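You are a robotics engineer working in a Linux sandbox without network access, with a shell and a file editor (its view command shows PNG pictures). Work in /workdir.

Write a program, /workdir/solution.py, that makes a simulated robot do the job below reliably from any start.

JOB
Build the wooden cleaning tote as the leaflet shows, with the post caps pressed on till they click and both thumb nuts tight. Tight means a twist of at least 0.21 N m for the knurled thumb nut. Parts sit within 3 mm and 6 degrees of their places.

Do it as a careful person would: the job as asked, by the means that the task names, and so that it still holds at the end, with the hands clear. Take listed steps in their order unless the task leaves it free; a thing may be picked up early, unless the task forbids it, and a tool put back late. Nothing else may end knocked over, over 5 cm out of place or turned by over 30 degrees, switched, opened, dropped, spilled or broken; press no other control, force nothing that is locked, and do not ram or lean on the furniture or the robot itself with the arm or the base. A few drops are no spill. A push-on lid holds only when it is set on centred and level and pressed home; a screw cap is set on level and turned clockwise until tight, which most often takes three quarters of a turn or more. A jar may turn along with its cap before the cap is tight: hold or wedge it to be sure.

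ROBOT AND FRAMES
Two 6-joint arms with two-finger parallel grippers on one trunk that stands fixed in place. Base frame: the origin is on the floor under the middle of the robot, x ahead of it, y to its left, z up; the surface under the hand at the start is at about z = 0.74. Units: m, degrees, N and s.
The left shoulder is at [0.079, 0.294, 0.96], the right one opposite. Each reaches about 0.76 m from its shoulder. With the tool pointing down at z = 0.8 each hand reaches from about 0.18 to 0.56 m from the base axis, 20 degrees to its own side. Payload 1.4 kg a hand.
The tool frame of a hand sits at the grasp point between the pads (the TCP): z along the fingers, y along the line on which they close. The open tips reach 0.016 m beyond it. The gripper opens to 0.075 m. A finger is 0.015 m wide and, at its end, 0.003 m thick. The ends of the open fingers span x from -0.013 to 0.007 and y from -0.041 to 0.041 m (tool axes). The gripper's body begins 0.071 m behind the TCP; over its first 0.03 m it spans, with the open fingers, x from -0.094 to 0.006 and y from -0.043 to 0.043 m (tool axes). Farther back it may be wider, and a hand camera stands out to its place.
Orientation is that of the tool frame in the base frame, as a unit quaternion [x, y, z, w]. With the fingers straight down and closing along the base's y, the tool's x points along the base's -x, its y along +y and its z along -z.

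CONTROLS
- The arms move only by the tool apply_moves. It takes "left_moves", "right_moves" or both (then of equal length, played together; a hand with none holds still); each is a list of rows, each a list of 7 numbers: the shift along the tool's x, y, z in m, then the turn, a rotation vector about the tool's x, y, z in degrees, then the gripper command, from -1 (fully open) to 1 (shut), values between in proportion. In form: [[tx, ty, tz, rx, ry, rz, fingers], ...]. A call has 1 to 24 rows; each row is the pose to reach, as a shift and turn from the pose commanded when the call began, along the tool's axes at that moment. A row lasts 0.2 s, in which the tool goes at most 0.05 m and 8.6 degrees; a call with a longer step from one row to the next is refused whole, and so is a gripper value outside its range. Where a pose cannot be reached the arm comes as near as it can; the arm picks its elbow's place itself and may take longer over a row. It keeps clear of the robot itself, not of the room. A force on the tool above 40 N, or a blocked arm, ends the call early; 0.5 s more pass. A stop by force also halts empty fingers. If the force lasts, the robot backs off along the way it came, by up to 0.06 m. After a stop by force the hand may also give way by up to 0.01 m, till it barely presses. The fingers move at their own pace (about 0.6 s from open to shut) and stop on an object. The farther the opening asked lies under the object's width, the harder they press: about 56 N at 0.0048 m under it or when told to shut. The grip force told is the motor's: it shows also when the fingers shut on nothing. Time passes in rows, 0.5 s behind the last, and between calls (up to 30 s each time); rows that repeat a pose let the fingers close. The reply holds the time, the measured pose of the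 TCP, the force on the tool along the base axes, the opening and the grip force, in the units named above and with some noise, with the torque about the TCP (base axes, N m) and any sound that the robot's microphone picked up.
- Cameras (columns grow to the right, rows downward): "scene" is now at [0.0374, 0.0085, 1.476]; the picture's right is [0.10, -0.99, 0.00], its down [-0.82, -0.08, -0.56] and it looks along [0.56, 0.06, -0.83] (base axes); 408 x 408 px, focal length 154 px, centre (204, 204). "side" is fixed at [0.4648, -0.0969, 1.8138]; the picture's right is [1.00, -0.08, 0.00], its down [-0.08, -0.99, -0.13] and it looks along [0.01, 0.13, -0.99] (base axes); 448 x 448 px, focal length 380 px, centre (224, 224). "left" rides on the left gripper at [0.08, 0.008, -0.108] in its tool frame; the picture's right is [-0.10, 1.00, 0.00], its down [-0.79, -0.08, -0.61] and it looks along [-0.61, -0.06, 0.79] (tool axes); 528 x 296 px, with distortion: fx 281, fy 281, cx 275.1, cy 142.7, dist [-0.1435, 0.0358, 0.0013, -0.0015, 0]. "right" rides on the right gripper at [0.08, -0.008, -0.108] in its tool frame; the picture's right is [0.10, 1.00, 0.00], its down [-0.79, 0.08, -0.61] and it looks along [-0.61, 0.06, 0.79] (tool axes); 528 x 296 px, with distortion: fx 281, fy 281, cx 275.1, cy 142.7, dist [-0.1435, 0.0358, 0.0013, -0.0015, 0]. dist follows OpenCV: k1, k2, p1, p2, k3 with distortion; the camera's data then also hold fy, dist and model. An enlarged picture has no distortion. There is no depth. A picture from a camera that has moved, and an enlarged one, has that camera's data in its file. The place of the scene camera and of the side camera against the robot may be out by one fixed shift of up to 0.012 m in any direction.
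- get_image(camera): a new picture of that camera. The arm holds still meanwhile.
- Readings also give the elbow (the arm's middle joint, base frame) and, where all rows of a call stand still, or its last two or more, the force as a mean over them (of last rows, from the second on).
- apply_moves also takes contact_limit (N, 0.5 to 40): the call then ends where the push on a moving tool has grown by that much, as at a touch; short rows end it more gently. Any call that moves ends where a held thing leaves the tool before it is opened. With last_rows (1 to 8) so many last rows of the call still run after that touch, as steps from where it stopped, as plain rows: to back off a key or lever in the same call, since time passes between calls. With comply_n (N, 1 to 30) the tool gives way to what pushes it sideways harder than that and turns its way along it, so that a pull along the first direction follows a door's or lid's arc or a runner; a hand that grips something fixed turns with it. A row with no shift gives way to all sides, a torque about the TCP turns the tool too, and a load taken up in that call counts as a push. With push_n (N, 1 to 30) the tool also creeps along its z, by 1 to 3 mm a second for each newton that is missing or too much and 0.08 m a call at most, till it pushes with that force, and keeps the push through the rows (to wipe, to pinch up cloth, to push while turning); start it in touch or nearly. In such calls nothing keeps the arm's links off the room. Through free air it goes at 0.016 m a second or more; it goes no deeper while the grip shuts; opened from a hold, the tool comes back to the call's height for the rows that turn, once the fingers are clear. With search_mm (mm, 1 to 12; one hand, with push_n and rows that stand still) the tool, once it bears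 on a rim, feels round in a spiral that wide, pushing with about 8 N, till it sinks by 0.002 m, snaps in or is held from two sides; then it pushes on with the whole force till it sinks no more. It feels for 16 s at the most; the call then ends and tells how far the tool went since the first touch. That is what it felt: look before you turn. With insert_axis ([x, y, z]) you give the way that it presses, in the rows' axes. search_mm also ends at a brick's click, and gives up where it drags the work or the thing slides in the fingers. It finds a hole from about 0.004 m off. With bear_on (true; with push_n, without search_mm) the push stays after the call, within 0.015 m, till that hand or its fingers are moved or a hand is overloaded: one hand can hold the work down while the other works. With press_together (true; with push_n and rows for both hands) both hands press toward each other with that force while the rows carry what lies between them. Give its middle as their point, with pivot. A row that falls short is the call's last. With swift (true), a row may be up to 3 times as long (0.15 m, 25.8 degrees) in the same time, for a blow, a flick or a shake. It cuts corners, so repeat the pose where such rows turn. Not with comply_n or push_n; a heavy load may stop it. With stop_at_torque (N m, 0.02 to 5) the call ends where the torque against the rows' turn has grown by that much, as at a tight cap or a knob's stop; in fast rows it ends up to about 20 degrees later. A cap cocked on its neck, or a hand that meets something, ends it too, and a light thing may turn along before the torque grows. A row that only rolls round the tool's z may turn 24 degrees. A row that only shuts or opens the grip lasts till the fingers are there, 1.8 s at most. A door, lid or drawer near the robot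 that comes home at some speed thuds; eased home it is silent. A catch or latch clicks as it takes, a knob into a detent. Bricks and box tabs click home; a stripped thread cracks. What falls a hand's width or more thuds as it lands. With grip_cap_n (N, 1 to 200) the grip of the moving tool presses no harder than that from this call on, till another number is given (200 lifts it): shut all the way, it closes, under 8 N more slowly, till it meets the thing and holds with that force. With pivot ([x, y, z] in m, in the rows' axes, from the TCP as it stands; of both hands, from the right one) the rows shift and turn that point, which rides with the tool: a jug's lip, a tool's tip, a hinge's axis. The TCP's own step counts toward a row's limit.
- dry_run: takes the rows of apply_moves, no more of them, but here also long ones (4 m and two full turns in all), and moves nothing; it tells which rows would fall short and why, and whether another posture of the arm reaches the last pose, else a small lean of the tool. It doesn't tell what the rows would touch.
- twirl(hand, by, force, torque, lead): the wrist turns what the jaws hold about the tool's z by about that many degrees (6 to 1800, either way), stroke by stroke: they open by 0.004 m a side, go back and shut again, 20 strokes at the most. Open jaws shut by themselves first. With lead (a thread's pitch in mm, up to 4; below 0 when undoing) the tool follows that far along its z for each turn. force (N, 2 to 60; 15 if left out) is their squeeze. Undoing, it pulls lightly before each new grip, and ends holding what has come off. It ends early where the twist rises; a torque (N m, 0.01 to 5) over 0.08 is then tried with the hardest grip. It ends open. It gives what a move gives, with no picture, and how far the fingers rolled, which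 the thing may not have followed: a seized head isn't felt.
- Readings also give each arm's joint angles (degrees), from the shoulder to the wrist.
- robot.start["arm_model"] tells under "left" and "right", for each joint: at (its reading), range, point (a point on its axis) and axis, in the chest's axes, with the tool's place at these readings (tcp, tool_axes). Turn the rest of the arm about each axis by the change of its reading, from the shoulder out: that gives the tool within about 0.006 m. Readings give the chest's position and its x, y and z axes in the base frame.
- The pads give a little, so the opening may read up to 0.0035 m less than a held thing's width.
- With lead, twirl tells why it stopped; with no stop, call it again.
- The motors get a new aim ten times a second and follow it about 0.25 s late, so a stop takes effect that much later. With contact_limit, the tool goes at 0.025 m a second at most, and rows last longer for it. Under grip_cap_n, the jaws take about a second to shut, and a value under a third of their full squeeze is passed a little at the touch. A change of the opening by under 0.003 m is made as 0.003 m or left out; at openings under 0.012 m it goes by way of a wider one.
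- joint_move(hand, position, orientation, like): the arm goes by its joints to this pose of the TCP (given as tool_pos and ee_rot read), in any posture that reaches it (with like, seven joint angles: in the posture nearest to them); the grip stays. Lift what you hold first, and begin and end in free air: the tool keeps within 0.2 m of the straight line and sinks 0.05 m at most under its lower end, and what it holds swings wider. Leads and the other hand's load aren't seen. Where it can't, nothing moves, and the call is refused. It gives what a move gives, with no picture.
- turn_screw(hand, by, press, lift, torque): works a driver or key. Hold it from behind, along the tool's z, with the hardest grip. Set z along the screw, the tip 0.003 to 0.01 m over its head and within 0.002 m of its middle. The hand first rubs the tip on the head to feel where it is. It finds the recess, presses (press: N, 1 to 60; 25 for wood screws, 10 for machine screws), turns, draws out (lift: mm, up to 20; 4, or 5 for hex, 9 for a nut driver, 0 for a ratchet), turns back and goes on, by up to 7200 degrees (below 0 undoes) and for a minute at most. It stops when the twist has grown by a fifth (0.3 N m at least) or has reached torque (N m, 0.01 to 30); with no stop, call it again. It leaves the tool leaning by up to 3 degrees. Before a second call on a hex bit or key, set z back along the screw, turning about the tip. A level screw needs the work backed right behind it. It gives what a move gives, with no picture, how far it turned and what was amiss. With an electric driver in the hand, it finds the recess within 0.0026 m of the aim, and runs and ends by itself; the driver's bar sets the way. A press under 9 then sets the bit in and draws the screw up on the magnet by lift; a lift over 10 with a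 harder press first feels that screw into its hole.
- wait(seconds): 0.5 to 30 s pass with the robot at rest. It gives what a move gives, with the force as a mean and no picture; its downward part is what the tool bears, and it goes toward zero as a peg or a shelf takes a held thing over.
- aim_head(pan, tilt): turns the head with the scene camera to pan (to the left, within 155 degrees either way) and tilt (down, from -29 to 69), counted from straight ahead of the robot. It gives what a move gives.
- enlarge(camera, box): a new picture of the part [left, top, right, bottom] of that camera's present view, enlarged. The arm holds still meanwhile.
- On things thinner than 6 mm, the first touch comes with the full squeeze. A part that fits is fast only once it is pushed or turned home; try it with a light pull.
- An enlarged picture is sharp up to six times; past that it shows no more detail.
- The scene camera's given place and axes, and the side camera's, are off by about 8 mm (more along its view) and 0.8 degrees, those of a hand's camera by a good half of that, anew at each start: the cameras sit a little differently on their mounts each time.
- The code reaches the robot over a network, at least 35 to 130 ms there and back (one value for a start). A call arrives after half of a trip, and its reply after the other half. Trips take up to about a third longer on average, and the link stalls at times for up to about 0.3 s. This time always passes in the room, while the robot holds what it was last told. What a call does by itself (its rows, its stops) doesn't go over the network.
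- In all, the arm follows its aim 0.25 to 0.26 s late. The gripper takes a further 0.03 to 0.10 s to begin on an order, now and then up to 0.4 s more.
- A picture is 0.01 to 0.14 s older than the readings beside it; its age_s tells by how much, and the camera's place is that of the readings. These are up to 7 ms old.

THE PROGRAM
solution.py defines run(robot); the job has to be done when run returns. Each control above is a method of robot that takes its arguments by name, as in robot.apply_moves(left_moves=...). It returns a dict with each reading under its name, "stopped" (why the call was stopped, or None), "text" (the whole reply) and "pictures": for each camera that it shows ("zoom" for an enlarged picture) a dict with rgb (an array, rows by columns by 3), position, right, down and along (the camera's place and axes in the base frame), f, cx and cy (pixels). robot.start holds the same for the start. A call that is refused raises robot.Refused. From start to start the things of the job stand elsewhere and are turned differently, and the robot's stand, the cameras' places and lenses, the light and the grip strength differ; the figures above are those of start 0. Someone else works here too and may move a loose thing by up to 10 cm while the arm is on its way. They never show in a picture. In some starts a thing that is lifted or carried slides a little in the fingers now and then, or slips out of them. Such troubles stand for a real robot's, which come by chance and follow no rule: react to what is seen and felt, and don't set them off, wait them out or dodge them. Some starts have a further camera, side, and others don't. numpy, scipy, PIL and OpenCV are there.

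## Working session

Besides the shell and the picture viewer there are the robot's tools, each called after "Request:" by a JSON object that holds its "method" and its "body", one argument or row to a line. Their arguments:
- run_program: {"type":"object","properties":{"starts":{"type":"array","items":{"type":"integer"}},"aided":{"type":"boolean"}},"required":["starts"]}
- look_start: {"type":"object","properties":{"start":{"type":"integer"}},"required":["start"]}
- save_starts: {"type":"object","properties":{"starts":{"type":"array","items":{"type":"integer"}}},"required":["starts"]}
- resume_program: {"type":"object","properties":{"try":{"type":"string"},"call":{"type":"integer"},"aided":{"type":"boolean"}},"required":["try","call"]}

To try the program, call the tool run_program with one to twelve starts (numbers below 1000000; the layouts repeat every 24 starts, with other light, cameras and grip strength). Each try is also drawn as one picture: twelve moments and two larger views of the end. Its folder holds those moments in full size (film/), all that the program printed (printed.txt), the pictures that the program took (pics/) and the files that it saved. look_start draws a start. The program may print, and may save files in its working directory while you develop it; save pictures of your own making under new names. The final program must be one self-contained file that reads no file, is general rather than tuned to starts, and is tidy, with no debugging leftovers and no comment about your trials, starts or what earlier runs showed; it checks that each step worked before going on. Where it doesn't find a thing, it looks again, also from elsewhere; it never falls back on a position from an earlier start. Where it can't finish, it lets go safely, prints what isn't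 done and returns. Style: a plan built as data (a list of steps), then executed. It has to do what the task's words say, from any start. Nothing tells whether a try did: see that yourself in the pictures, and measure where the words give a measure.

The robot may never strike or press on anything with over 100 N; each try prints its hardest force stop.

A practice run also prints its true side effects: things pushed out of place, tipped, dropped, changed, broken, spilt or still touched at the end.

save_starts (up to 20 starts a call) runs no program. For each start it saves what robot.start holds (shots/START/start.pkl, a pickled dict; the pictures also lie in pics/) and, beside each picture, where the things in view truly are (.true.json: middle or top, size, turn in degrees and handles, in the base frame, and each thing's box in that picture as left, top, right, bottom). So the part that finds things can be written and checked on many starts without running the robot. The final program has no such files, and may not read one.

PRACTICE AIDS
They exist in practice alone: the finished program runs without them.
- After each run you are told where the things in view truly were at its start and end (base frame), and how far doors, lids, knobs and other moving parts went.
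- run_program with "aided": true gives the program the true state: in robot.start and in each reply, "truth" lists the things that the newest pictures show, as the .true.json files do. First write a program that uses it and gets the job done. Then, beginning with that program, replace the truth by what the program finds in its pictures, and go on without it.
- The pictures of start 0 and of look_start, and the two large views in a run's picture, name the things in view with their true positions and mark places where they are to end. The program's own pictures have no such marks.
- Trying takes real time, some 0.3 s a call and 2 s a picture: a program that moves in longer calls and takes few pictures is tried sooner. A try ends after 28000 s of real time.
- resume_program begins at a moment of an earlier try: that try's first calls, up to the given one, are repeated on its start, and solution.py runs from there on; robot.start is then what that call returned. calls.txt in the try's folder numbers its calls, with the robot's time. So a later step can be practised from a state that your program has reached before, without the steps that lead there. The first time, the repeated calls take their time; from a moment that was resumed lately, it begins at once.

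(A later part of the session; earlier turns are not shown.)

```bash
cd /workdir && cat src/20_shapes.py src/30_vision.py
```

```text
# ------------------------------------------------------------------ shapes

class Shape:
    """Edges to look for, and the boxes and tubes that hide them.  Sizes are given in mm."""

    def __init__(self, core=()):
        self.core = np.reshape(core, (-1, 3)) * MM
        self.points, self.tangents = np.zeros((0, 3)), np.zeros((0, 3))
        self.boxes, self.tubes = np.zeros((0, 2, 3)), np.zeros((0, 5))

    def path(self, corners, closed=False):
        corners = np.array(corners, float)
        for a, b in zip(corners, np.roll(corners, -1, 0) if closed else corners[1:]):
            length = norm(b - a)
            n = max(1, round(length))
            self.points = np.vstack([self.points, (a + np.outer(np.arange(n) + 0.5, b - a) / n) * MM])
            self.tangents = np.vstack([self.tangents, np.tile((b - a) / length, (n, 1))])

    def level(self, outline, *heights):
        for z in heights:
            self.path([(x, y, z) for x, y in outline], closed=True)

    def ring(self, r, *heights, at=(0, 0)):
        t = np.linspace(0, 2 * np.pi, round(6 * r) + 6, endpoint=False)
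        self.level(np.c_[np.cos(t), np.sin(t)] * r * (1 + t[1] ** 2 / 8) + at, *heights)

    def solid(self, x, y, z):
        self.boxes = np.vstack([self.boxes, [np.sort([x, y, z]).T * MM]])

    def block(self, x, y, z):
        outline = [(x[0], y[0]), (x[1], y[0]), (x[1], y[1]), (x[0], y[1])]
        self.level(outline, *z)
        for corner in outline:
            self.path([(*corner, h) for h in z])
        self.solid(x, y, z)

    def tube(self, r, z, at=(0, 0)):
        self.tubes = np.vstack([self.tubes, np.array([*at, r, *z]) * MM])

    def plate(self, x, y, r, z):
        """A board with round corners."""
        t = np.linspace(0, np.pi / 2, 7)
        signs = ((1, 1), (-1, 1), (-1, -1), (1, -1))
        self.level([(i * (x - r) + r * np.cos(a + k * np.pi / 2), j * (y - r) + r * np.sin(a + k * np.pi / 2))
                    for k, (i, j) in enumerate(signs) for a in t], *z)
        self.solid((r - x, x - r), (-y, y), z)
        self.solid((-x, x), (r - y, y - r), z)

    def post(self, z, at=(0, 0)):
        half = 11.8
        quarter = np.array([(7, 3), (half, 3), (half, half), (3, half), (3, 7)])
        outline = np.vstack([quarter @ np.linalg.matrix_power([[0, 1], [-1, 0]], k) for k in range(4)])
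        self.level(outline + at, *z)
        for corner in outline[np.abs(outline).max(1) == half] + at:
            self.path([(*corner, h) for h in z])
        self.solid(np.add((-7, 7), at[0]), np.add((-7, 7), at[1]), z)
        for i, j in itertools.product((1, -1), repeat=2):
            self.solid(np.array((3, half)) * i + at[0], np.array((3, half)) * j + at[1], z)

    def include(self, other, T):
        """Adds another shape, which may be turned by right angles about z."""
        self.points = np.vstack([self.points, apply(T, other.points)])
        self.tangents = np.vstack([self.tangents, other.tangents @ T[:3, :3].T])
        self.boxes = np.vstack([self.boxes, np.sort(apply(T, other.boxes), 1)])
        self.tubes = np.vstack([self.tubes, other.tubes + np.r_[T[:2, 3], 0, T[2, 3], T[2, 3]]])

    def bounds(self):
        across = self.tubes[:, 2:3] * (1, 1, 0)
        corners = np.vstack([self.boxes.reshape(-1, 3), self.tubes[:, [0, 1, 3]] - across,
                             self.tubes[:, [0, 1, 4]] + across])
        return corners.min(0), corners.max(0)

    def corners(self):
        return np.array(list(itertools.product(*np.transpose(self.bounds()))))

    def ball(self):
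        """The middle and the radius of a ball around the shape."""
        low, high = self.bounds()
        return (low + high) / 2, norm(high - low) / 2

    def distance(self, points):
        """How far each point is from the solids; negative within them."""
        beyond = [np.maximum(low - points, points - high) for low, high in self.boxes]
        beyond += [np.c_[norm(points[:, :2] - (x, y)) - r, np.maximum(z0 - points[:, 2], points[:, 2] - z1)]
                   for x, y, r, z0, z1 in self.tubes]
        return np.min([norm(np.maximum(b, 0)) + np.minimum(b.max(1), 0) for b in beyond], 0)

    def edges(self, eye):
        """Points and tangents of the edges, with the outlines of tubes as seen from eye."""
        points, tangents = [self.points], [self.tangents]
        for x, y, r, z0, z1 in self.tubes:
            towards = np.arctan2(eye[1] - y, eye[0] - x)
            aside = np.arccos(r / max(r, np.hypot(eye[1] - y, eye[0] - x)))
            z = np.arange(z0 + MM / 2, z1, MM)
            for a in (towards - aside, towards + aside):
                points.append(np.stack(np.broadcast_arrays(x + r * np.cos(a), y + r * np.sin(a), z), 1))
                tangents.append(np.tile(UP, (len(z), 1)))
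        return np.vstack(points), np.vstack(tangents)

    def hides(self, points, eye, grown=-0.1 * MM):
        """Which of the points cannot be seen from eye."""
        ray = eye - points
        ray[np.abs(ray) < 1e-9] = 1e-9
        a = (self.boxes[:, None, 0] - grown - points) / ray
        b = (self.boxes[:, None, 1] + grown - points) / ray
        enter, leave = [np.minimum(a, b).max(2)], [np.maximum(a, b).min(2)]
        flat = (ray[:, :2] ** 2).sum(1)
        for x, y, r, z0, z1 in self.tubes:
            off = points[:, :2] - (x, y)
            mid = -(off * ray[:, :2]).sum(1) / flat
            half = np.sqrt(np.maximum(mid ** 2 - ((off ** 2).sum(1) - (r + grown) ** 2) / flat, 0))
            a, b = (z0 - grown - points[:, 2]) / ray[:, 2], (z1 + grown - points[:, 2]) / ray[:, 2]
            enter.append(np.maximum(mid - half, np.minimum(a, b)))
            leave.append(np.minimum(mid + half, np.maximum(a, b)))
        enter, leave = np.vstack(enter), np.vstack(leave)
        return ((leave > np.maximum(enter, 0)) & (enter < 1)).any(0)


CORNERS = [(i * 110, j * 55) for i in (1, -1) for j in (1, -1)]
MIDDLES = [(0, 55), (0, -55)]


def base_shape():
    s = Shape([(x, y, 15) for x in (-80, -40, 40, 80) for y in (-60, -20, 20, 60)])
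    s.plate(131.75, 76.75, 7.8, (2, 15))
    for at in CORNERS:
        s.level(np.array([(13, 13), (-13, 13), (-13, -13), (13, -13)]) + at, 15)
        s.tube(2.9, (15, 95.5), at)
    for at in MIDDLES:
        s.post((15, 89.7), at)
        s.tube(6, (89.7, 165.1), at)
        s.tube(3.8, (165.1, 190.2), at)
        s.ring(6, 89.7, 165.1, at=at)
        s.ring(3.7, 190.2, at=at)
    return s


def post_shape():
    s = Shape([(0, 0, z) for z in range(-35, 40, 7)])
    s.post((-39.8, 39.8))
    s.ring(4, -39.8, 39.8)
    return s


def panel_shape():
    s = Shape([(x, 0, z) for x in (-36, -18, 0, 18, 36) for z in (-20, 0, 20, 32)])
    s.block((-47.5, 47.5), (-2, 2), (-37, 37))
    # Seen edge on, the short edges alone tell where a panel ends; so they count several times.
    for x, z, _ in itertools.product((-47.5, 47.5), (-37, 37), range(5)):
        s.path([(x, -1.5, z), (x, 1.5, z)])
    return s


def cap_shape():
    s = Shape(list(itertools.product((-6, 0, 6), (-6, 0, 6), (0,))))
    s.tube(14, (-11, -0.6))
    s.tube(12, (-0.6, 7.3))
    s.solid((-6, 6), (-6, 6), (7.3, 10.5))
    s.ring(14, -11, -0.6)
    s.ring(12, 7.3)
    return s


def nut_shape():
    s = Shape(list(itertools.product((-8, 8), (-8, 0, 8), (0, 5))))
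    s.tube(13.9, (-3.6, 7.5))
    s.tube(9, (-7.5, -3.6))
    s.ring(14, -3.6, 7.5)
    s.ring(9, -7.5)
    s.ring(4.4, -7.5, 7.5)
    return s


def bar_shape():
    s = Shape([(x, y, 0) for x in (-66, -42, -20, 0, 20, 42, 66) for y in (-6, 6)])
    s.plate(73.9, 12.9, 7.7, (-7, 6.7))
    for x in (-55, 55):
        s.ring(4.7, -7, 6.7, at=(x, 0))
    return s


RACK_SLOTS = np.arange(-3, 4) * 34
RACK_SEATS = [shift(0, y * MM, 43 * MM) for y in RACK_SLOTS]


def rack_shape():
    s = Shape()
    s.block((-40, 40), (-122, 122), (0, 6))
    for y, side in itertools.product(RACK_SLOTS, (1, -1)):
        s.block((-36, 36), (y + side * 3, y + side * 11), (6, 26))
    return s


def leaflet_shape():
    s = Shape()
    s.path([(0, -210, 1), (0, 210, 1), (0, 210, 305), (0, -210, 305)], closed=True)
    s.solid((0, 40), (-210, 210), (0, 305))
    return s


def box_shape(x, y, z):
    s = Shape()
    s.solid(x, y, z)
    return s


STAND = box_shape((-80, 157), (-415, 415), (790, 890))
UNSEEN = box_shape((250, 750), (-400, 400), (740, 930))


FINGER_BACK = np.array([(6.85, 0, 14.4), (7, 2.7, 15.6), (7.25, 7.67, -12.7), (7.3, 21.1, -44.9)])
FINGER_FRONT = np.array([(6.85, 0, 14.4), (-3.3, 0, 14.4), (-15.9, 0, 1.35), (-22.7, 0.5, -6.1), (-38, 1.5, -23.15)])
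FINGER_ROOT = np.array([(20, 0, -68), (20, 24, -68), (-60, 0, -50), (-60, 24, -60)])


def finger_points(points, gap):
    """The same points on both fingers, in mm."""
    return [(points + (0, gap / MM / 2, 0)) * (1, side, 1) for side in (1, -1)]


def fingers_shape(gap):
    s = Shape()
    for outline in finger_points(FINGER_BACK, gap) + finger_points(FINGER_FRONT, gap):
        s.path(outline)
    return s


# ------------------------------------------------------------------ vision

HUES = {"wood": (0.72, 0.06), "brown": (0.56, -0.04), "yellow": (1.2, 0.35),
        "blue": (-0.85, 0.05), "white": (0.08, 0.02)}
RANDOM = np.random.default_rng(0)


def orthonormal(rot):
    u, _, v = np.linalg.svd(rot)
    return u @ v


def camera_pose(data):
    return pose(data["position"], orthonormal(np.array([data["right"], data["down"], data["along"]]).T))


def sample(image, u):
    u = u.astype(np.float32)
    return cv2.remap(image, u[..., 0], u[..., 1], cv2.INTER_LINEAR, borderMode=cv2.BORDER_REPLICATE)


class Picture:
    """One picture with its lens, the camera's frame and a mask of what the hand covers."""

    def __init__(self, data, camera):
        self.camera, self.f, self.dist = camera, data["f"], data.get("dist")
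        self.centre = np.array([data["cx"], data["cy"]]) - 0.5
        self.rgb = cv2.GaussianBlur(data["rgb"].astype(np.float32), (0, 0), 0.7)
        self.size = np.array(self.rgb.shape[1::-1])
        self.covered = np.zeros(self.rgb.shape[:2], np.uint8)
        light = self.rgb.mean(2) + 25
        self.slopes = [cv2.Sobel(self.rgb, -1, dx, 1 - dx) / (8 * light[..., None]) for dx in (1, 0)]
        self.faint = max(0.035, 4 * np.median(norm(self.slopes[0][::3, ::3])))
        self.maps = {}

    def project(self, points):
        x, y = np.moveaxis(points[..., :2] / np.maximum(points[..., 2:], 1e-3), -1, 0)
        if self.dist is not None:
            k1, k2, p1, p2, _ = self.dist
            r = np.minimum(x * x + y * y, 2.5)
            g = 1 + k1 * r + k2 * r * r
            x, y = x * g + 2 * p1 * x * y + p2 * (r + 2 * x * x), y * g + p1 * (r + 2 * y * y) + 2 * p2 * x * y
        return np.stack([x, y], -1) * self.f + self.centre

    def rays(self, u):
        xy = (u - self.centre) / self.f
        if self.dist is not None:
            xy = cv2.undistortPoints(xy[:, None], np.eye(3), np.array(self.dist))[:, 0]
        return np.c_[xy, np.ones(len(xy))]

    def shows(self, points, screens=(), grown=0.4 * MM):
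        """Which points are in the picture and behind neither the hand nor one of the (shape, pose) screens."""
        u = self.project(points)
        ok = (points[:, 2] > 0.02) & (u > 2).all(1) & (u < self.size - 3).all(1)
        ok[ok] = self.covered[tuple(u[ok].round().astype(int).T[::-1])] == 0
        rays = points / norm(points)[:, None]
        for shape, where in screens:
            middle, radius = shape.ball()
            near = ok & (norm(np.cross(rays, apply(where, middle))) < radius + grown)
            if near.any():
                back = inverse(where)
                ok[near] = ~shape.hides(apply(back, points[near]), back[:3, 3], grown)
        return ok

    def cover(self, points):
        hull = cv2.convexHull(self.project(points).round().astype(np.int32))
        cv2.fillConvexPoly(self.covered, hull, 1)
        cv2.polylines(self.covered, [hull], True, 1, round(self.f / 90))

    def hues(self):
        """Two colour values for each pixel that are zero on the grey table."""
        if "hues" not in self.maps:
            r, g, b = np.moveaxis(np.log(cv2.GaussianBlur(self.rgb, (0, 0), 1) + 6), 2, 0)
            hues = np.dstack([r - b, g - (r + b) / 2])
            if self.camera.cast is None:
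                some = hues[::4, ::4][(self.rgb[::4, ::4].mean(2) > 50) & (self.covered[::4, ::4] == 0)]
                self.camera.cast = np.median(some[np.abs(some[:, 0] + 0.05) < 0.4], 0)
            self.maps["hues"] = hues - self.camera.cast
        return self.maps["hues"]

    def painted(self, colours):
        """A mask of the pixels that have about one of the colours."""
        near = [norm((self.hues() - HUES[c]) * (1, 3)) < (0.1 if c == "white" else 0.38) for c in colours]
        light = self.rgb.mean(2)
        if "white" in colours:
            near[colours.index("white")] &= light > 1.25 * np.median(light)
        return cv2.erode(np.uint8(np.any(near, 0) & (self.covered == 0)), np.ones((3, 3)))

    def edge_map(self, level):
        """Edge strength in eight directions, pooled over cells of 2 ** level pixels."""
        if 0 not in self.maps:
            gx, gy = self.slopes
            xx, yy, xy = (gx * gx).sum(2), (gy * gy).sum(2), (gx * gy).sum(2)
            angle = np.arctan2(2 * xy, xx - yy) / 2
            strength = (xx + yy) / (xx + yy + self.faint ** 2)
            self.maps[0] = np.array([np.where(self.covered, 0.2, strength * np.maximum(
                np.cos(2 * angle - k * np.pi / 4), 0) ** 2) * 255 for k in range(8)], np.uint8)
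        if level not in self.maps:
            cell = 2 ** level
            self.maps[level] = np.array([cv2.GaussianBlur(cv2.dilate(m, np.ones((cell + 1,) * 2))[::cell, ::cell],
                                                          (0, 0), 0.7) for m in self.maps[0]])
        return self.maps[level]

    def nearest_edges(self, u, normals, reach):
        """For each point the way to the best edge along its normal, and that edge's strength."""
        steps = np.arange(-np.ceil(2.5 * reach) - 1, np.ceil(2.5 * reach) + 1.1, 0.5)
        lines = u[:, None] + steps[:, None] * normals[:, None]
        along = normals[:, None, ::-1] * (1.2, -1.2)
        profile = sum(sample(self.rgb, lines + k * along) for k in (-1, 0, 1)) / 3
        slope = norm(profile[:, 2:] - profile[:, :-2])
        a, b, c = slope[:, :-2], slope[:, 1:-1], slope[:, 2:]
        peak = (b > a) & (b >= c)
        offset = steps[2:-2] + 0.25 * peak * (a - c) / np.minimum(a - 2 * b + c, -1e-9)
        contrast = peak * b / (profile[:, 2:-2].mean(2) + 25)
        strength = contrast ** 2 / (contrast ** 2 + self.faint ** 2)
        best = np.arange(len(u)), (strength * np.exp(-0.5 * (offset / reach) ** 2)).argmax(1)
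        return offset[best], strength[best]


Match = namedtuple("Match", "T information score evidence")


class Fit:
    """Fits a shape to a picture, given its expected pose T in the camera and the covariance of that."""

    def __init__(self, picture, shape, T, cov, others=()):
        self.picture, self.shape, self.T, self.cov, self.others = picture, shape, T, cov, others
        self.weight = np.linalg.inv(cov)

    def visible(self, T, most):
        eye = inverse(T)[:3, 3]
        points, tangents = self.shape.edges(eye)
        stride = max(1, int(len(points) / (4 * most)), int(2 * norm(eye) / self.picture.f / MM))
        points, tangents = points[::stride], tangents[::stride]
        ok = ~self.shape.hides(points, eye)
        ok[ok] = self.picture.shows(apply(T, points[ok]), self.others)
        keep = np.flatnonzero(ok)[::max(1, round(ok.sum() / most))]
        return points[keep], tangents[keep], ok.sum() * stride * MM * self.picture.f / norm(eye)

    def linearise(self, T, points, tangents):
        """Pixels, their normals, and how they move with a twist of the shape."""
        moves = [np.broadcast_to(e, points.shape) for e in np.eye(3)] + [np.cross(e, points) for e in np.eye(3)]
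        u = self.picture.project(apply(T, points))
        change = (self.picture.project(apply(T, points + 1e-6 * np.array(moves + [tangents]))) - u) / 1e-6
        normals = change[6, :, ::-1] * (-1, 1) / (norm(change[6])[:, None] + 1e-9)
        return u, normals, np.moveaxis(change[:6], 0, -1)

    def search(self, count=600):
        """Likely twists from the expected pose, best first, found by annealed sampling."""
        points, tangents, _ = self.visible(self.T, 160)
        if len(points) < 12:
            return [], 0
        u, normals, flow = self.linearise(self.T, points, tangents)
        bins = np.round(np.arctan2(normals[:, 1], normals[:, 0]) * 8 / np.pi).astype(int) % 8
        stiffness = np.einsum("nij,nik->jk", flow, flow) / len(u)
        top = int(np.clip(np.log2(np.sqrt(np.trace(stiffness @ self.cov)) / 2), 0, 4))
        twists, cov = np.zeros((1, 6)), self.cov * 1.5
        for level in (top, *range(top, -1, -1), 0):
            fresh = RANDOM.normal(size=(count, 6)) @ np.linalg.cholesky(cov).T
            twists = np.vstack([twists, twists[RANDOM.integers(len(twists), size=count)] + fresh])
            maps = self.picture.edge_map(level)
            cells = ((u + (twists @ flow.reshape(-1, 6).T).reshape(len(twists), -1, 2)) / 2 ** level + 0.5).astype(int)
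            rows, columns = (np.clip(cells[..., k], 0, maps.shape[2 - k] - 1) for k in (1, 0))
            scores = maps[bins, rows, columns].mean(1) / 255 - 0.002 * ((twists @ self.weight) * twists).sum(1)
            apart = twists @ np.linalg.cholesky(stiffness + 1e-6 * np.eye(6)) / 2 ** level
            ranked, best = np.argsort(-scores)[:200], []
            while len(ranked) and len(best) < 12:
                best.append(ranked[0])
                ranked = ranked[norm(apart[ranked] - apart[ranked[0]]) > 1.5]
            twists, cov = twists[best], np.linalg.inv(self.weight + stiffness / 4 ** level)
        return twists, scores[best[0]]

    def refine(self, twist, reaches=(2.5, 2, 1.5, 1.2, 1, 1)):
        T = self.T @ from_twist(twist)
        for k, reach in enumerate(reaches):
            if k % 3 == 0:
                points, tangents, length = self.visible(T, 500)
                if len(points) < 12:
                    return None
            u, normals, flow = self.linearise(T, points, tangents)
            slope = np.einsum("ni,nij->nj", normals, flow)
            offset, strength = self.picture.nearest_edges(u, normals, reach)
            twist, step = to_twist(inverse(self.T) @ T), np.zeros(6)
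            for _ in range(3):
                w = strength / (1 + ((offset - slope @ step) / (0.6 * reach)) ** 2) ** 2
                w *= min(length / 3, 80) / len(w) / 0.4 ** 2
                information = slope.T @ (slope * w[:, None])
                step = np.linalg.solve(information + self.weight, slope.T @ (w * offset) - self.weight @ twist)
            T = T @ from_twist(step)
        score = (strength * np.exp(-0.5 * ((offset - slope @ step) / 0.7) ** 2)).mean()
        return Match(T, information, score, (score - 0.3) * length)

    def best(self, twists=None):
        twists = self.search()[0] if twists is None else twists
        matches = [m for m in map(self.refine, twists[:3]) if m]
        return max(matches, key=lambda m: m.evidence - 2 * self.surprise(m), default=None)

    def surprise(self, match):
        twist = to_twist(inverse(self.T) @ match.T)
        return twist @ self.weight @ twist

    def share(self):
        """How much of the side that faces the camera is in view."""
        eye = inverse(self.T)[:3, 3]
        points = self.shape.edges(eye)[0][::5]
        return self.picture.shows(apply(self.T, points[~self.shape.hides(points, eye)]), self.others).mean()

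    def colour(self, T, likely):
        """The name of the colour that the picture has within the shape; near misses go to the likely ones."""
        core = self.shape.core[self.picture.shows(apply(T, self.shape.core), self.others)]
        if not len(core):
            return None
        hue = np.median(sample(self.picture.hues(), self.picture.project(apply(T, core))[None])[0], 0)
        return min(HUES, key=lambda name: norm((hue - HUES[name]) * (1, 3)) - 0.25 * (name in likely))
```

```bash
cd /workdir && cat src/35_filter.py src/38_world.py
```

```text
# ------------------------------------------------------------------ filter

class Belief:
    """The joint covariance of everything that is estimated."""

    def __init__(self):
        self.cov, self.members = np.zeros((0, 0)), []

    def add(self, member, cov):
        n = len(self.cov)
        self.members.append(member)
        self.cov = np.pad(self.cov, (0, len(cov)))
        self.cov[n:, n:] = cov
        return slice(n, n + len(cov))

    def reset(self, at, cov):
        self.cov[at] = self.cov[:, at] = 0
        self.cov[at, at] = cov

    def relative(self, frame, other):
        """The pose of frame in other, its covariance, and its derivative by the estimated values."""
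        (T, J), (U, K) = frame.locate(), other.locate()
        slope = adjoint(inverse(T)) @ (J - K)
        return inverse(U) @ T, slope @ self.cov @ slope.T + spread(0.05, 0.03), slope

    def update(self, frame, camera, match):
        """Takes in a fitted pose of frame in camera."""
        T, cov, slope = self.relative(frame, camera)
        weight = np.linalg.inv(cov)
        gain = self.cov @ slope.T @ weight
        goal = T @ from_twist(slope @ gain @ to_twist(inverse(T) @ match.T))
        for target in (match.T, goal, goal):
            change = gain @ to_twist(inverse(inverse(camera.world()) @ frame.world()) @ target)
            for member in self.members:
                member.correct(change[member.at])
        self.cov -= gain @ (cov - np.linalg.inv(weight + match.information)) @ gain.T
        self.cov = (self.cov + self.cov.T) / 2


class Frame:
    """An estimated pose T in a parent frame."""

    def __init__(self, belief, parent, T, cov):
        self.belief, self.parent, self.T = belief, parent, T
        self.at = belief.add(self, cov)

    def attach(self, parent, T, cov):
        self.parent, self.T = parent, T
        self.belief.reset(self.at, cov)

    def loosen(self, cov):
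        self.belief.cov[self.at, self.at] += cov

    def correct(self, change):
        if change.any():
            self.T = self.T @ from_twist(change)

    def world(self):
        return self.parent.world() @ self.T if self.parent else self.T

    def locate(self):
        T, J = self.parent.locate() if self.parent else (np.eye(4), np.zeros((6, len(self.belief.cov))))
        J[:, self.at] += adjoint(T @ self.T)
        return T @ self.T, J


class Camera(Frame):
    """A camera's frame, and its colour cast once that has been measured."""

    cast = None


class Tool:
    """The true tool frame: the joints as read, plus the play, offset and scale error of each."""

    PLAY = np.array([0.15, 0.1, 0.15, 0.15, 0.2, 0.1]) * DEG
    OFFSET = np.array([1.0, 1.7, 1.7, 2.2, 2.2, 2.2]) * DEG
    SCALE = np.array([0.5, 0.7, 0.4, 0.3, 0.3, 0.15]) * DEG
    MIDDLE = np.array([0, 20, 90, 65, 0, 0]) * DEG

    def __init__(self, belief, side, q):
        self.belief, self.side, self.q = belief, side, q
        self.errors = np.zeros(18)
        self.at = belief.add(self, np.diag(np.r_[self.PLAY, self.OFFSET, self.SCALE] ** 2))

    def true(self, q):
        play, offset, scale = self.errors.reshape(3, 6)
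        return q + play + offset + scale * (q - self.MIDDLE)

    def as_read(self, q_true):
        play, offset, scale = self.errors.reshape(3, 6)
        return (q_true - play - offset + scale * self.MIDDLE) / (1 + scale)

    def moved(self, q):
        """Takes a new reading; the play of each joint is forgotten as it turns."""
        keep = np.exp(-np.abs(q - self.q) / (10 * DEG))
        play = slice(self.at.start, self.at.start + 6)
        cov = self.belief.cov
        cov[play] *= keep[:, None]
        cov[:, play] *= keep
        cov[play, play] += np.diag(self.PLAY ** 2 * (1 - keep ** 2) + np.minimum(np.abs(q - self.q), 0.1 * DEG) ** 2)
        self.errors[:6] *= keep
        self.q = q

    def correct(self, change):
        self.errors += change

    def world(self):
        return forward(self.side, self.true(self.q))

    def locate(self):
        q = self.true(self.q)
        T, J = forward(self.side, q), np.zeros((6, len(self.belief.cov)))
        J[:, self.at] = adjoint(T) @ joint_twists(self.side, q) @ np.c_[np.eye(6), np.eye(6), np.diag(q - self.MIDDLE)]
        return T, J


# ------------------------------------------------------------------- world

# A way to rest on the table: the pose, and the turn about the vertical after which it looks the same.
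Rest = namedtuple("Rest", "T period")
Kind = namedtuple("Kind", "shape count colours rests")
ON_SIDE = turn("x", 90 * DEG)
KINDS = {
    "base": Kind(base_shape(), 1, ["wood"], [Rest(np.eye(4), np.pi)]),
    "leaflet": Kind(leaflet_shape(), 1, ["white"], [Rest(turn("y", 28 * DEG), 2 * np.pi)]),
    "rack": Kind(rack_shape(), 1, ["blue", "yellow", "brown"], [Rest(np.eye(4), np.pi)]),
    "bar": Kind(bar_shape(), 1, ["brown"], [Rest(shift(z=7 * MM), np.pi), Rest(shift(z=13 * MM) @ ON_SIDE, np.pi)]),
    "post": Kind(post_shape(), 4, ["wood"],
                 [Rest(shift(z=40 * MM), np.pi / 2), Rest(shift(z=12 * MM) @ ON_SIDE, np.pi)]),
    "nut": Kind(nut_shape(), 2, ["yellow"], [Rest(shift(z=7.5 * MM), 0), Rest(shift(z=14 * MM) @ ON_SIDE, np.pi)]),
    "cap": Kind(cap_shape(), 4, ["brown"], [Rest(shift(z=11 * MM), 0), Rest(shift(z=14 * MM) @ ON_SIDE, 2 * np.pi)]),
    "panel": Kind(panel_shape(), 7, ["white", "blue", "yellow"], [Rest(shift(z=2 * MM) @ ON_SIDE, np.pi)]),
}
GOOD_SCORE, SURE_SCORE = 0.42, 0.72


def resting_spread(T, mm, deg):
    """The covariance of a thing that may slide and turn on the table, in its own axes."""
    axes = adjoint(pose(rot=T[:3, :3].T))
    return axes @ spread((mm, mm, 0.2), (0.2, 0.2, deg)) @ axes.T


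def footprint(thing):
    return apply(thing.world(), thing.shape.corners())[:, :2]


class Thing(Frame):
    """A part or a fixture.  Its parent is the table, the rack, the base or a tool; None while it is lost."""

    def __init__(self, belief, kind, shape):
        super().__init__(belief, None, np.eye(4), spread(0, 0))
        self.kind, self.shape = kind, shape
        self.colour, self.seat = None, None
        self.rest = KINDS[kind].rests[0] if kind in KINDS else None

    def known(self):
        return self.parent is not None and (not isinstance(self.parent, Thing) or self.parent.known())


class World:
    """What stands where, and the means to find that out from pictures."""

    def __init__(self):
        self.belief = Belief()
        self.floor = Frame(self.belief, None, np.eye(4), spread(0, 0))
        self.table = Frame(self.belief, self.floor, shift(z=TABLE_Z), spread((0, 0, 3), 0))
        self.things = [Thing(self.belief, name, kind.shape) for name, kind in KINDS.items() for _ in range(kind.count)]
        self.things.append(Thing(self.belief, "stand", STAND))
        self.things[-1].parent = self.floor
        self.base, self.rack = self.all("base")[0], self.all("rack")[0]
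        self.head = self.table_edges = None
        for panel, seat in zip(self.all("panel"), RACK_SEATS):
            panel.seat = seat
            panel.attach(self.rack, panel.seat, spread((2, 0.7, 0.3), (1.5, 0.3, 1)))

    def all(self, kind):
        return [thing for thing in self.things if thing.kind == kind]

    def children(self, parent):
        return [thing for thing in self.things if thing.parent is parent]

    def whole(self, thing):
        """The shape of a thing together with the parts that sit in it."""
        shape = Shape(thing.shape.core / MM)
        for part, T in [(thing, np.eye(4))] + [(child, child.seat) for child in self.children(thing)]:
            shape.include(part.shape, T)
        return shape

    def screens(self, picture, but=()):
        back = inverse(picture.camera.world())
        return [(t.shape, back @ t.world()) for t in self.things if t.known() and t not in but]

    def set_down(self, thing, T, rest, mm, deg):
        """Notes that a thing rests on the table, at the place and heading of T."""
        thing.rest = rest
        T = planar(T) @ rest.T
        thing.attach(self.table, T, resting_spread(T, mm, deg if rest.period else 0.1))

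    def fit(self, picture, thing, whole=False, slack=0):
        T, cov, _ = self.belief.relative(thing, picture.camera)
        if whole:
            return Fit(picture, self.whole(thing), T, cov + slack, self.screens(picture, [thing] + self.children(thing)))
        return Fit(picture, thing.shape, T, cov + slack, self.screens(picture, [thing]))

    def judge(self, fit, match, thing):
        """Whether a match is the thing: it has the colour, and a panel has not climbed in the fingers."""
        colours = KINDS[thing.kind].colours
        if isinstance(thing.parent, Tool):
            likely = thing.kind != "panel" or (inverse(fit.T) @ match.T)[2, 3] < 3 * MM
        else:
            likely = bool(self.children(thing)) or fit.colour(match.T, colours) in colours + [None]
        return match.score > GOOD_SCORE and match.evidence > 12 and likely

    def observe(self, picture, thing, whole=False, slacks=()):
        """Corrects a thing from a picture: True if it is there, False if not, None if its place is hidden.

        While the fit is poor, it is tried with each of the slacks added to the thing's covariance.
        """
        best = None
        for slack in (0, *slacks):
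            fit = self.fit(picture, thing, whole, slack)
            if fit.visible(fit.T, 100)[2] < 60:
                return None
            match = fit.best()
            if match and self.judge(fit, match, thing) and fit.surprise(match) < 50:
                if best is None or match.evidence > 1.12 * best.evidence:
                    best, needed = match, slack
            if best and best.score > (0.85 if isinstance(thing.parent, Tool) else SURE_SCORE):
                break
        if best:
            thing.loosen(needed)
            self.belief.update(thing, picture.camera, best)
            thing.colour = thing.colour or fit.colour(best.T, KINDS[thing.kind].colours)
        return best is not None

    def track(self, picture, thing):
        """Observes a thing on the table, allowing for a nudge; it counts as lost if its place is plainly empty."""
        length = np.ptp(footprint(thing), axis=0).max() / MM
        slacks = [resting_spread(thing.T, mm, 8 if thing.rest.period else 0) for mm in (7, max(7, length / 5))]
        seen = self.observe(picture, thing, True, slacks)
        if seen is False:
            if self.fit(picture, thing, True).share() < 0.5:
                return None
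            thing.parent = None
        return seen

    def missing(self):
        return [thing for thing in self.things if thing.parent is None and thing.kind != "leaflet"]

    def seeds(self, picture, kind, height, cell):
        """Places on the table where the picture has the colours of a kind and no known thing explains them."""
        u = np.argwhere(picture.painted(KINDS[kind].colours)[::3, ::3])[:, ::-1] * 3.0
        if not len(u):
            return []
        camera, rays = inverse(self.table.world()) @ picture.camera.world(), picture.rays(u)
        fall = np.minimum(rays @ camera[2, :3], -1e-3)[:, None]
        places = apply(camera, rays * (height - camera[2, 3]) / fall)[:, :2]
        ok = picture.shows(rays * -camera[2, 3] / fall, self.screens(picture), 2 * MM) & self.on_table(places, -0.03)
        _, index, counts = np.unique(np.floor(places[ok] / cell), axis=0, return_inverse=True, return_counts=True)
        area = (3 * camera[2, 3] / picture.f) ** 2
        return [places[ok][index.ravel() == k].mean(0) for k in np.argsort(-counts)[:40]
                if counts[k] * area > 0.15 * min(cell, 0.04) ** 2]

    def find(self, picture, thing, rest):
        """Searches a whole picture for a lost thing that rests on the table in a given way."""
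        size = thing.shape.ball()[1]
        cell, step = max(0.016, size / 2.2), 15 * DEG if size > 0.06 else 30 * DEG
        period, before = 100 * DEG if thing.kind == "leaflet" else rest.period or step, thing.T
        yaws = heading(before) + np.arange(-period / 2, period / 2, step)
        shape, screens, tried = self.whole(thing), self.screens(picture), []
        for seed, yaw in itertools.product(self.seeds(picture, thing.kind, rest.T[2, 3], cell), yaws):
            self.set_down(thing, shift(*seed) @ turn("z", yaw), rest, 0.6 * cell / MM, 0.4 * step / DEG)
            fit = Fit(picture, shape, *self.belief.relative(thing, picture.camera)[:2], screens)
            twists, score = fit.search(150)
            tried.append((score, fit, twists, shift(*seed) @ turn("z", yaw)))
        found = []
        for _, fit, twists, start in sorted(tried, key=lambda t: -t[0])[:10]:
            match = fit.best(twists[:1])
            if match and self.judge(fit, match, thing) and (fit.colour(match.T, ()) or not len(shape.core)):
                core, place = apply(match.T, shape.core), (picture.camera.world() @ match.T)[:2, 3]
                if self.on_table(place, -0.02) and not any((other.distance(apply(inverse(T), core)) < 4 * MM).any() for other, T in screens):
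                    found.append((match.evidence * match.score, match))
        thing.parent, thing.T = None, before
        if found:
            match = max(found, key=lambda f: f[0])[1]
            self.set_down(thing, picture.camera.world() @ match.T @ inverse(rest.T), rest, 30, 10)
            self.observe(picture, thing, True) or self.belief.update(thing, picture.camera, match)
        return bool(found)

    def find_lost(self, picture):
        for way in (0, 1):
            for name, kind in KINDS.items():
                for thing in self.all(name):
                    if thing.parent is None and way < len(kind.rests) and not self.find(picture, thing, kind.rests[way]):
                        break

    def map_table(self, picture):
        """Notes the outline of the grey table top."""
        grid = np.stack(np.meshgrid(np.arange(0.25, 0.6, 2 * MM), np.arange(-0.7, 0.7, 2 * MM), TABLE_Z), -1)[:, :, 0]
        u = picture.project(apply(inverse(picture.camera.world()), grid))
        light, hues = sample(picture.rgb, u).mean(2), sample(picture.hues(), u)
        grey = (np.abs(hues) < (0.13, 0.06)).all(2) & (u > 0).all(2) & (u < picture.size).all(2)
        grey &= light > 0.6 * np.median(light[grey])
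        _, labels, sizes, _ = cv2.connectedComponentsWithStats(cv2.morphologyEx(np.uint8(grey), cv2.MORPH_OPEN,
                                                                                np.ones((9, 9))))
        top = grid[labels == 1 + sizes[1:, cv2.CC_STAT_AREA].argmax()]
        self.table_edges = ConvexHull(top[:, :2]).equations

    def on_table(self, places, margin=0.0):
        """Whether places (x, y) lie over the table; for its nearest and farthest strip, the next seen part decides."""
        x, y = places[..., 0], places[..., 1]
        seen = np.stack([np.clip(x, 0.26 + max(margin, 0), 0.56), y, np.ones_like(y)], -1)
        return ((seen @ self.table_edges.T).max(-1) < -margin) & (x > 0.15) & (x < 0.8)


def stitch(tiles):
    """One picture out of enlarged parts of the same view."""
    f = tiles[0]["f"]
    spans = np.array([[(-t["cx"], -t["cy"]), np.subtract(t["rgb"].shape[1::-1], (t["cx"], t["cy"]))] for t in tiles])
    spans = spans * f / np.array([t["f"] for t in tiles])[:, None, None]
    corner, size = spans[:, 0].min(0), tuple((spans[:, 1].max(0) - spans[:, 0].min(0)).astype(int))
    total, weight = np.zeros((*size[::-1], 3), np.float32), np.full((*size[::-1], 1), 1e-6, np.float32)
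    for tile, span in zip(tiles, spans):
        scale = f / tile["f"]
        warp = np.c_[np.eye(2) * scale, span[0] - corner + (scale - 1) / 2]
        share = np.outer(*(np.bartlett(n) + 1e-3 for n in tile["rgb"].shape[:2])).astype(np.float32)
        share = cv2.warpAffine(share, warp, size)[..., None]
        total += share * cv2.warpAffine(tile["rgb"], warp, size, flags=cv2.INTER_CUBIC, borderMode=cv2.BORDER_REPLICATE)
        weight += share
    return {**tiles[0], "rgb": total / weight, "cx": -corner[0], "cy": -corner[1]}
```

```bash
cd /workdir && cat src/40_space.py src/50_arm.py
```

```text
# -------------------------------------------------------------- free space

def balls(radius, *points):
    return np.array([(*p, radius) for p in points], float)


FINGER_BALLS = np.vstack([
    balls(1.5, (5.5, 1.5, 14.5), (-2, 1.5, 13.5), (-8, 1.5, 7.5), (-14, 1.5, 1)),
    balls(2.5, (4.5, 2.5, 6), (-3, 2.5, 3)),
    balls(3.5, (3.5, 3.5, -3), (-7, 3.5, -5), (-18, 3.5, -7)),
    balls(5, (2, 5, -15), (-11, 5, -16), (-25, 5, -17)),
    balls(8, (0, 8, -30), (-17, 8, -30), (-34, 8, -30)),
    balls(11, (0, 11, -47), (-22, 11, -47), (-46, 11, -47), (8, 11, -60), (-18, 11, -66), (-42, 11, -66),
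          (-66, 11, -72), (-86, 11, -74))])
HAND_BALLS = np.vstack([
    balls(15, *itertools.product((-81, -56, -32, -7), (-30, 0, 30), (-86,))),
    balls(45, (-44, 0, -125), (-44, 0, -166)),
    balls(10, (12, 0, -124), (30, 0, -124), (48, 0, -123), (66, 0, -123))])
WRIST_BALLS = balls(38, (-45, 0, 74)) * MM
FOREARM_BALLS = balls(45, (0, 0, 0), (-60, 0, 70), (-60, 0, 130), (-60, 0, 190), (-60, 0, 245)) * MM


def filling(shape, T):
    """Balls that fill the box around a small part at pose T."""
    low, high = shape.bounds()
    radius = (high - low).min() / 2
    axes = [np.linspace(a + radius, b - radius, 1 + round((b - a - 2 * radius) / 0.016)) for a, b in zip(low, high)]
    centres = apply(T, np.array(list(itertools.product(*axes))))
    return np.c_[centres, np.full(len(centres), radius * 1.1)]


class Space:
    """The room that an arm has with a given opening and load, among the known things but those named."""

    FAR = 0.04

    def __init__(self, world, tool, gap, load=None, but=()):
        self.tool, self.side, self.table_z = tool, tool.side, world.table.world()[2, 3]
        self.obstacles = [(thing.shape, thing.world()) for thing in world.things
                          if thing.known() and thing is not load and thing not in but]
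        if not world.base.known():
            self.obstacles.append((UNSEEN, np.eye(4)))
        fingers = [np.c_[points, FINGER_BALLS[:, 3]] for points in finger_points(FINGER_BALLS[:, :3], gap)]
        hand = np.vstack([*fingers, HAND_BALLS, balls(21, (88, 8 * SIDES[self.side], -119))]) * MM
        carried = filling(load.shape, load.T) if load else np.zeros((0, 4))
        self.parts = ((6, np.vstack([carried, hand])), (3, WRIST_BALLS), (2, FOREARM_BALLS))
        self.radii = np.concatenate([part[:, 3] for _, part in self.parts])
        self.may_touch = (self.radii < 4 * MM) | (np.arange(len(self.radii)) < len(carried))

    def room(self, q):
        """For each posture the least distance to anything (negative out of reach) and the height over the table."""
        read = self.tool.as_read(q)
        ok = ((read > JOINT_LOW - 8 * DEG) & (read < JOINT_HIGH + 2 * DEG)).all(-1)
        room, height = np.full(ok.shape, -1.0), np.zeros(ok.shape)
        frames = chain(self.side, q[ok])
        centres = np.concatenate([apply(frames[k], part[:, :3]) for k, part in self.parts], -2)
        radii = np.broadcast_to(self.radii, centres.shape[:2])
        heights = centres[..., 2] - radii - self.table_z
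        gaps = np.where(self.may_touch & (heights > 0), self.FAR, np.minimum(heights, self.FAR))
        for shape, T in self.obstacles:
            corners = apply(T, shape.corners())
            near = heights + self.table_z < corners[:, 2].max() + self.FAR
            near[near] = (np.abs(centres[near] - corners.mean(0)) - radii[near][:, None]
                          < np.ptp(corners, axis=0) / 2 + self.FAR).all(1)
            if near.any():
                gaps[near] = np.minimum(gaps[near], shape.distance(apply(inverse(T), centres[near])) - radii[near])
        room[ok], height[ok] = gaps.min(1), heights.min(1)
        return room, height

    def reach(self, T, heights=(0,)):
        """The strain of holding the tool at poses T, each raised by each of the heights."""
        return np.max([strain(self.tool.as_read(backward(self.side, raised(T, h)))) for h in heights], 0)

    def effort(self, T, heights=(0,), wanted=0.015):
        """The same, plus a cost for having less room than wanted; infinite where the arm does not fit."""
        cost = self.reach(T, heights)
        ok = np.isfinite(cost)
        if ok.any():
            room = self.room(backward(self.side, np.array([raised(T[ok], h) for h in heights])))[0].min(0)
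            cost[ok] += np.where(room > wanted / 10, 3 * np.maximum(1 - room / wanted, 0) ** 2, np.inf)
        return cost

    def route(self, start, goal, wanted=0.03):
        """Four postures from start to goal; the way between them keeps the wanted distance wherever it can."""
        ends = self.room(np.array([start, goal]))
        least = min(wanted / 2.5, ends[0].min() - 1.5 * MM)

        def costs(routes):
            t = np.linspace(0, 1, count)[:, None]
            q = routes[:, :-1, None] * (1 - t) + routes[:, 1:, None] * t
            steps = norm(np.diff(forward(self.side, q)[..., :3, 3], axis=2)) + 0.05 * norm(np.diff(q, axis=2))
            room, height = (value[..., 1:] for value in self.room(q))
            burden = 30 * np.maximum(1 - room / wanted, 0) ** 2 + 10 * np.maximum(1 - height / 0.11, 0) ** 2
            blocked = ((room < least) | (height < min(0, ends[1].min() - MM))).any((1, 2))
            return (steps * (1 + burden)).sum((1, 2)) + 1000 * blocked, (steps * burden).sum((1, 2))

        best = start + np.outer(np.linspace(0, 1, 4), goal - start)
        count = int(np.clip(norm(goal - start) / (5 * DEG), 8, 22))
        (lowest,), (burden,) = costs(best[None])
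        for k, scale in enumerate((1, 0.6, 0.3, 0.6) * 6):
            if lowest < 1000 and (burden < 0.15 or k >= 4):
                break
            routes = np.repeat(best[None], 16, 0)
            routes[:, 1:3] += RANDOM.normal((0, -6, -4, 0, 0, 0), (12, 12, 12, 12, 4, 12), (16, 2, 6)) * DEG * scale
            routes[:, 1:3] = np.clip(routes[:, 1:3], JOINT_LOW + 6 * DEG, JOINT_HIGH - 6 * DEG)
            found, burdens = costs(routes)
            if found.min() < lowest:
                best, lowest, burden = routes[found.argmin()], found.min(), burdens[found.argmin()]
        if lowest >= 1000:
            raise Trouble("there is no free way for the arm")
        return best


# --------------------------------------------------------------------- arm

FULL_GAP = 0.075
PARKED = np.array([85, -3, 108, 75, 0, 0]) * DEG
FAST, STEADY, GENTLE = 0.15, 0.06, 0.025


class Arm:
    """Moves one arm and takes its pictures.  Poses are true ones unless they are called read or commanded."""

    def __init__(self, robot, world, side):
        self.robot, self.world, self.side = robot, world, side
        self.reply = robot.start
        self.command = self.read()
        self.opening = self.gap()
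        self.parked = self.snapped = False
        self.tool = Tool(world.belief, side, backward(side, self.command))
        self.mount = inverse(self.command) @ camera_pose(robot.start["pictures"][side])
        self.camera = Camera(world.belief, self.tool, self.mount, spread((3, 3, 5.5), 0.3))

    def read(self):
        turned = Rotation.from_quat(self.reply[self.side + "_ee_rot"]).as_matrix()
        return pose(self.reply[self.side + "_tool_pos"], turned)

    def gap(self):
        return self.reply[self.side + "_finger_gap"]

    def twist(self):
        """The torque about the vertical that resists a clockwise turn."""
        return self.reply[self.side + "_torque"][2]

    def load(self):
        return next(iter(self.world.children(self.tool)), None)

    def holds(self, width):
        return self.opening == 0 and abs(self.gap() - width) < min(4 * MM, 0.6 * width)

    def space(self, gap=None, but=()):
        return Space(self.world, self.tool, self.gap() if gap is None else gap, self.load(), but)

    def aim(self, T):
        """What is read when the tool truly is at T."""
        q = backward(self.side, T)
        if not np.isfinite(q).all():
            raise Trouble("a place is out of reach")
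        return forward(self.side, self.tool.as_read(q))

    def note(self, reply):
        self.reply, self.parked = reply, False
        self.snapped |= any(line.startswith("heard") and ("snap" in line or "click" in line)
                            for line in reply["text"].splitlines())
        q = backward(self.side, self.read())
        if np.isfinite(q).all():
            self.tool.moved(q)

    def send(self, commands, torque=None):
        """Plays a row for each commanded pose, and more rows where a step is too long for one.

        With a torque, the rows end where the twist has grown by that much; the result tells whether they did.
        """
        fingers = float(np.clip(1 - 2 * self.opening / FULL_GAP, -1, 1))
        options, poses = {"stop_at_torque": torque} if torque else {}, []
        for A, B in zip([self.command, *commands], commands):
            step = to_twist(inverse(A) @ B)
            count = 1 + int(max(norm(step[:3]) / 0.04, norm(step[3:]) / (7.6 * DEG)))
            poses += [between(A, B, (k + 1) / count) for k in range(count)]
        for first in range(0, len(poses), 24):
            batch = poses[first:first + 24]
            twists = [to_twist(inverse(self.command) @ T) for T in batch]
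            rows = [[*map(float, v[:3]), *map(float, v[3:] / DEG), fingers] for v in twists]
            self.note(self.robot.apply_moves(**{self.side + "_moves": rows}, **options))
            stop = self.reply["stopped"]
            self.command = self.read() if stop else batch[-1]
            if stop and torque and "torque" in stop:
                return True
            if stop:
                raise Trouble("the arm was " + stop)
        return False

    def follow(self, commands, speed):
        """Leads the command through some poses, at a speed in m/s, starting and ending gently."""
        commands = [self.command, *commands]
        legs = [to_twist(inverse(A) @ B) for A, B in zip(commands, commands[1:])]
        marks = np.cumsum([0] + [max(norm(v[:3]), 0.25 * norm(v[3:]), 1e-9) for v in legs])
        count = int(np.ceil(marks[-1] / (0.2 * speed))) + 2 * (marks[-1] > 0.02)
        pace = np.minimum(np.minimum(np.arange(count) + 1, count - np.arange(count)), 3)
        places = np.interp(np.cumsum(pace) / pace.sum() * marks[-1], marks, np.arange(len(marks)))
        self.send([between(commands[k], commands[k + 1], t - k) for t in places for k in [min(int(t), len(legs) - 1)]])

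    def swing(self, q):
        """Goes round all that is known to a posture."""
        route = self.space(max(self.gap(), self.opening)).route(self.tool.true(self.tool.q), q)
        postures = [a + (b - a) * t for a, b in zip(route, route[1:]) for t in np.linspace(0, 1, 11)[1:]]
        self.command = self.read()
        self.follow([forward(self.side, self.tool.as_read(q)) for q in postures], FAST)

    def travel(self, T):
        self.swing(self.tool.true(backward(self.side, self.aim(T))))

    def park(self):
        if not self.parked:
            self.swing(PARKED * (SIDES[self.side], 1, 1, 1, 1, 1))
            self.parked = True

    def glide(self, T, speed=STEADY):
        """Goes straight to T, by as much as the tool is away from it."""
        start = self.tool.world()
        self.command = self.read()
        self.follow([self.aim(between(start, T, share)) for share in (0.25, 0.5, 0.75, 1)], speed)

    def rise(self, height, speed=STEADY):
        """Goes straight up, as far as the arm reaches and no nearer to anything overhead."""
        poses = raised(self.tool.world(), np.linspace(0, height, 12))
        room = self.space().room(backward(self.side, poses))[0]
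        blocked = (room < -0.5) | ((room < 4 * MM) & (room < np.maximum.accumulate(room) - 4 * MM))
        self.glide(poses[max(0, blocked.argmax() - 1) if blocked.any() else -1], speed)

    def miss(self, T, points):
        """How far points that ride with the tool are from where they would be with the tool at T."""
        return apply(self.tool.world(), points) - apply(T, points)

    def settle(self, T, points, across, height, tries=6):
        """Works against sag and friction until the points are within the given distances of their places."""
        for _ in range(tries):
            miss = self.miss(T, points)
            if norm(miss[:, :2]).max() < across and np.abs(miss[:, 2]).max() < height:
                return True
            command = self.command @ from_twist(0.75 * to_twist(inverse(self.read()) @ self.aim(T)))
            if norm(command[:3, 3] - self.read()[:3, 3] - 6 * MM * UP) > 0.022:
                self.follow([self.read()], STEADY)
                raise Trouble("something holds the hand back")
            self.send([command])
        return False

    def grip(self, opening):
        self.opening = opening
        self.send([self.command])

    def snap(self, box=None):
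        if box is None:
            data = self.robot.get_image(camera=self.side)["pictures"][self.side]
        else:
            data = self.robot.enlarge(camera=self.side, box=[int(v) for v in box])["pictures"]["zoom"]
        self.tool.moved(backward(self.side, camera_pose(data) @ inverse(self.mount)))
        return Picture(data, self.camera)

    def look(self, around=None, radius=0.0):
        """A picture with the hand masked out, enlarged around a point if one is given."""
        box = None
        if around is not None:
            lens = self.robot.start["pictures"][self.side]
            point = apply(inverse(self.camera.world()), around)
            size = np.array(lens["rgb"].shape[1::-1])
            half = size * np.clip(lens["f"] * radius / point[2] / size[1], 0.1, 0.5)
            middle = np.clip(point[:2] / point[2] * lens["f"] + (lens["cx"], lens["cy"]), half, size - half)
            box = np.r_[middle - half, middle + half]
        picture = self.snap(box)
        tips = np.vstack([FINGER_BACK[:3], FINGER_FRONT[:4]])
        roots = np.vstack([FINGER_BACK[2:], FINGER_FRONT[3:], FINGER_ROOT, [(7, 0, -13)]])
        body = np.array([(x, y, z) for x, z in ((-60, -25), (-40, -100)) for y in (-100, 100)])
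        for points in finger_points(tips, self.gap()) + finger_points(roots, self.gap()) + [body]:
            picture.cover(apply(inverse(self.camera.T), points * MM))
        return picture

    def find_fingers(self):
        """Learns where the camera sits on the hand."""
        for opening, box in ((0.008, (140, 80, 410, 230)), (0.037, (140, 80, 410, 230)), (FULL_GAP, None)):
            self.grip(opening)
            picture = self.snap(box)
            match = Fit(picture, fingers_shape(self.gap()), *self.world.belief.relative(self.tool, self.camera)[:2]).best()
            if match and match.score > 0.6:
                self.world.belief.update(self.tool, self.camera, match)
```

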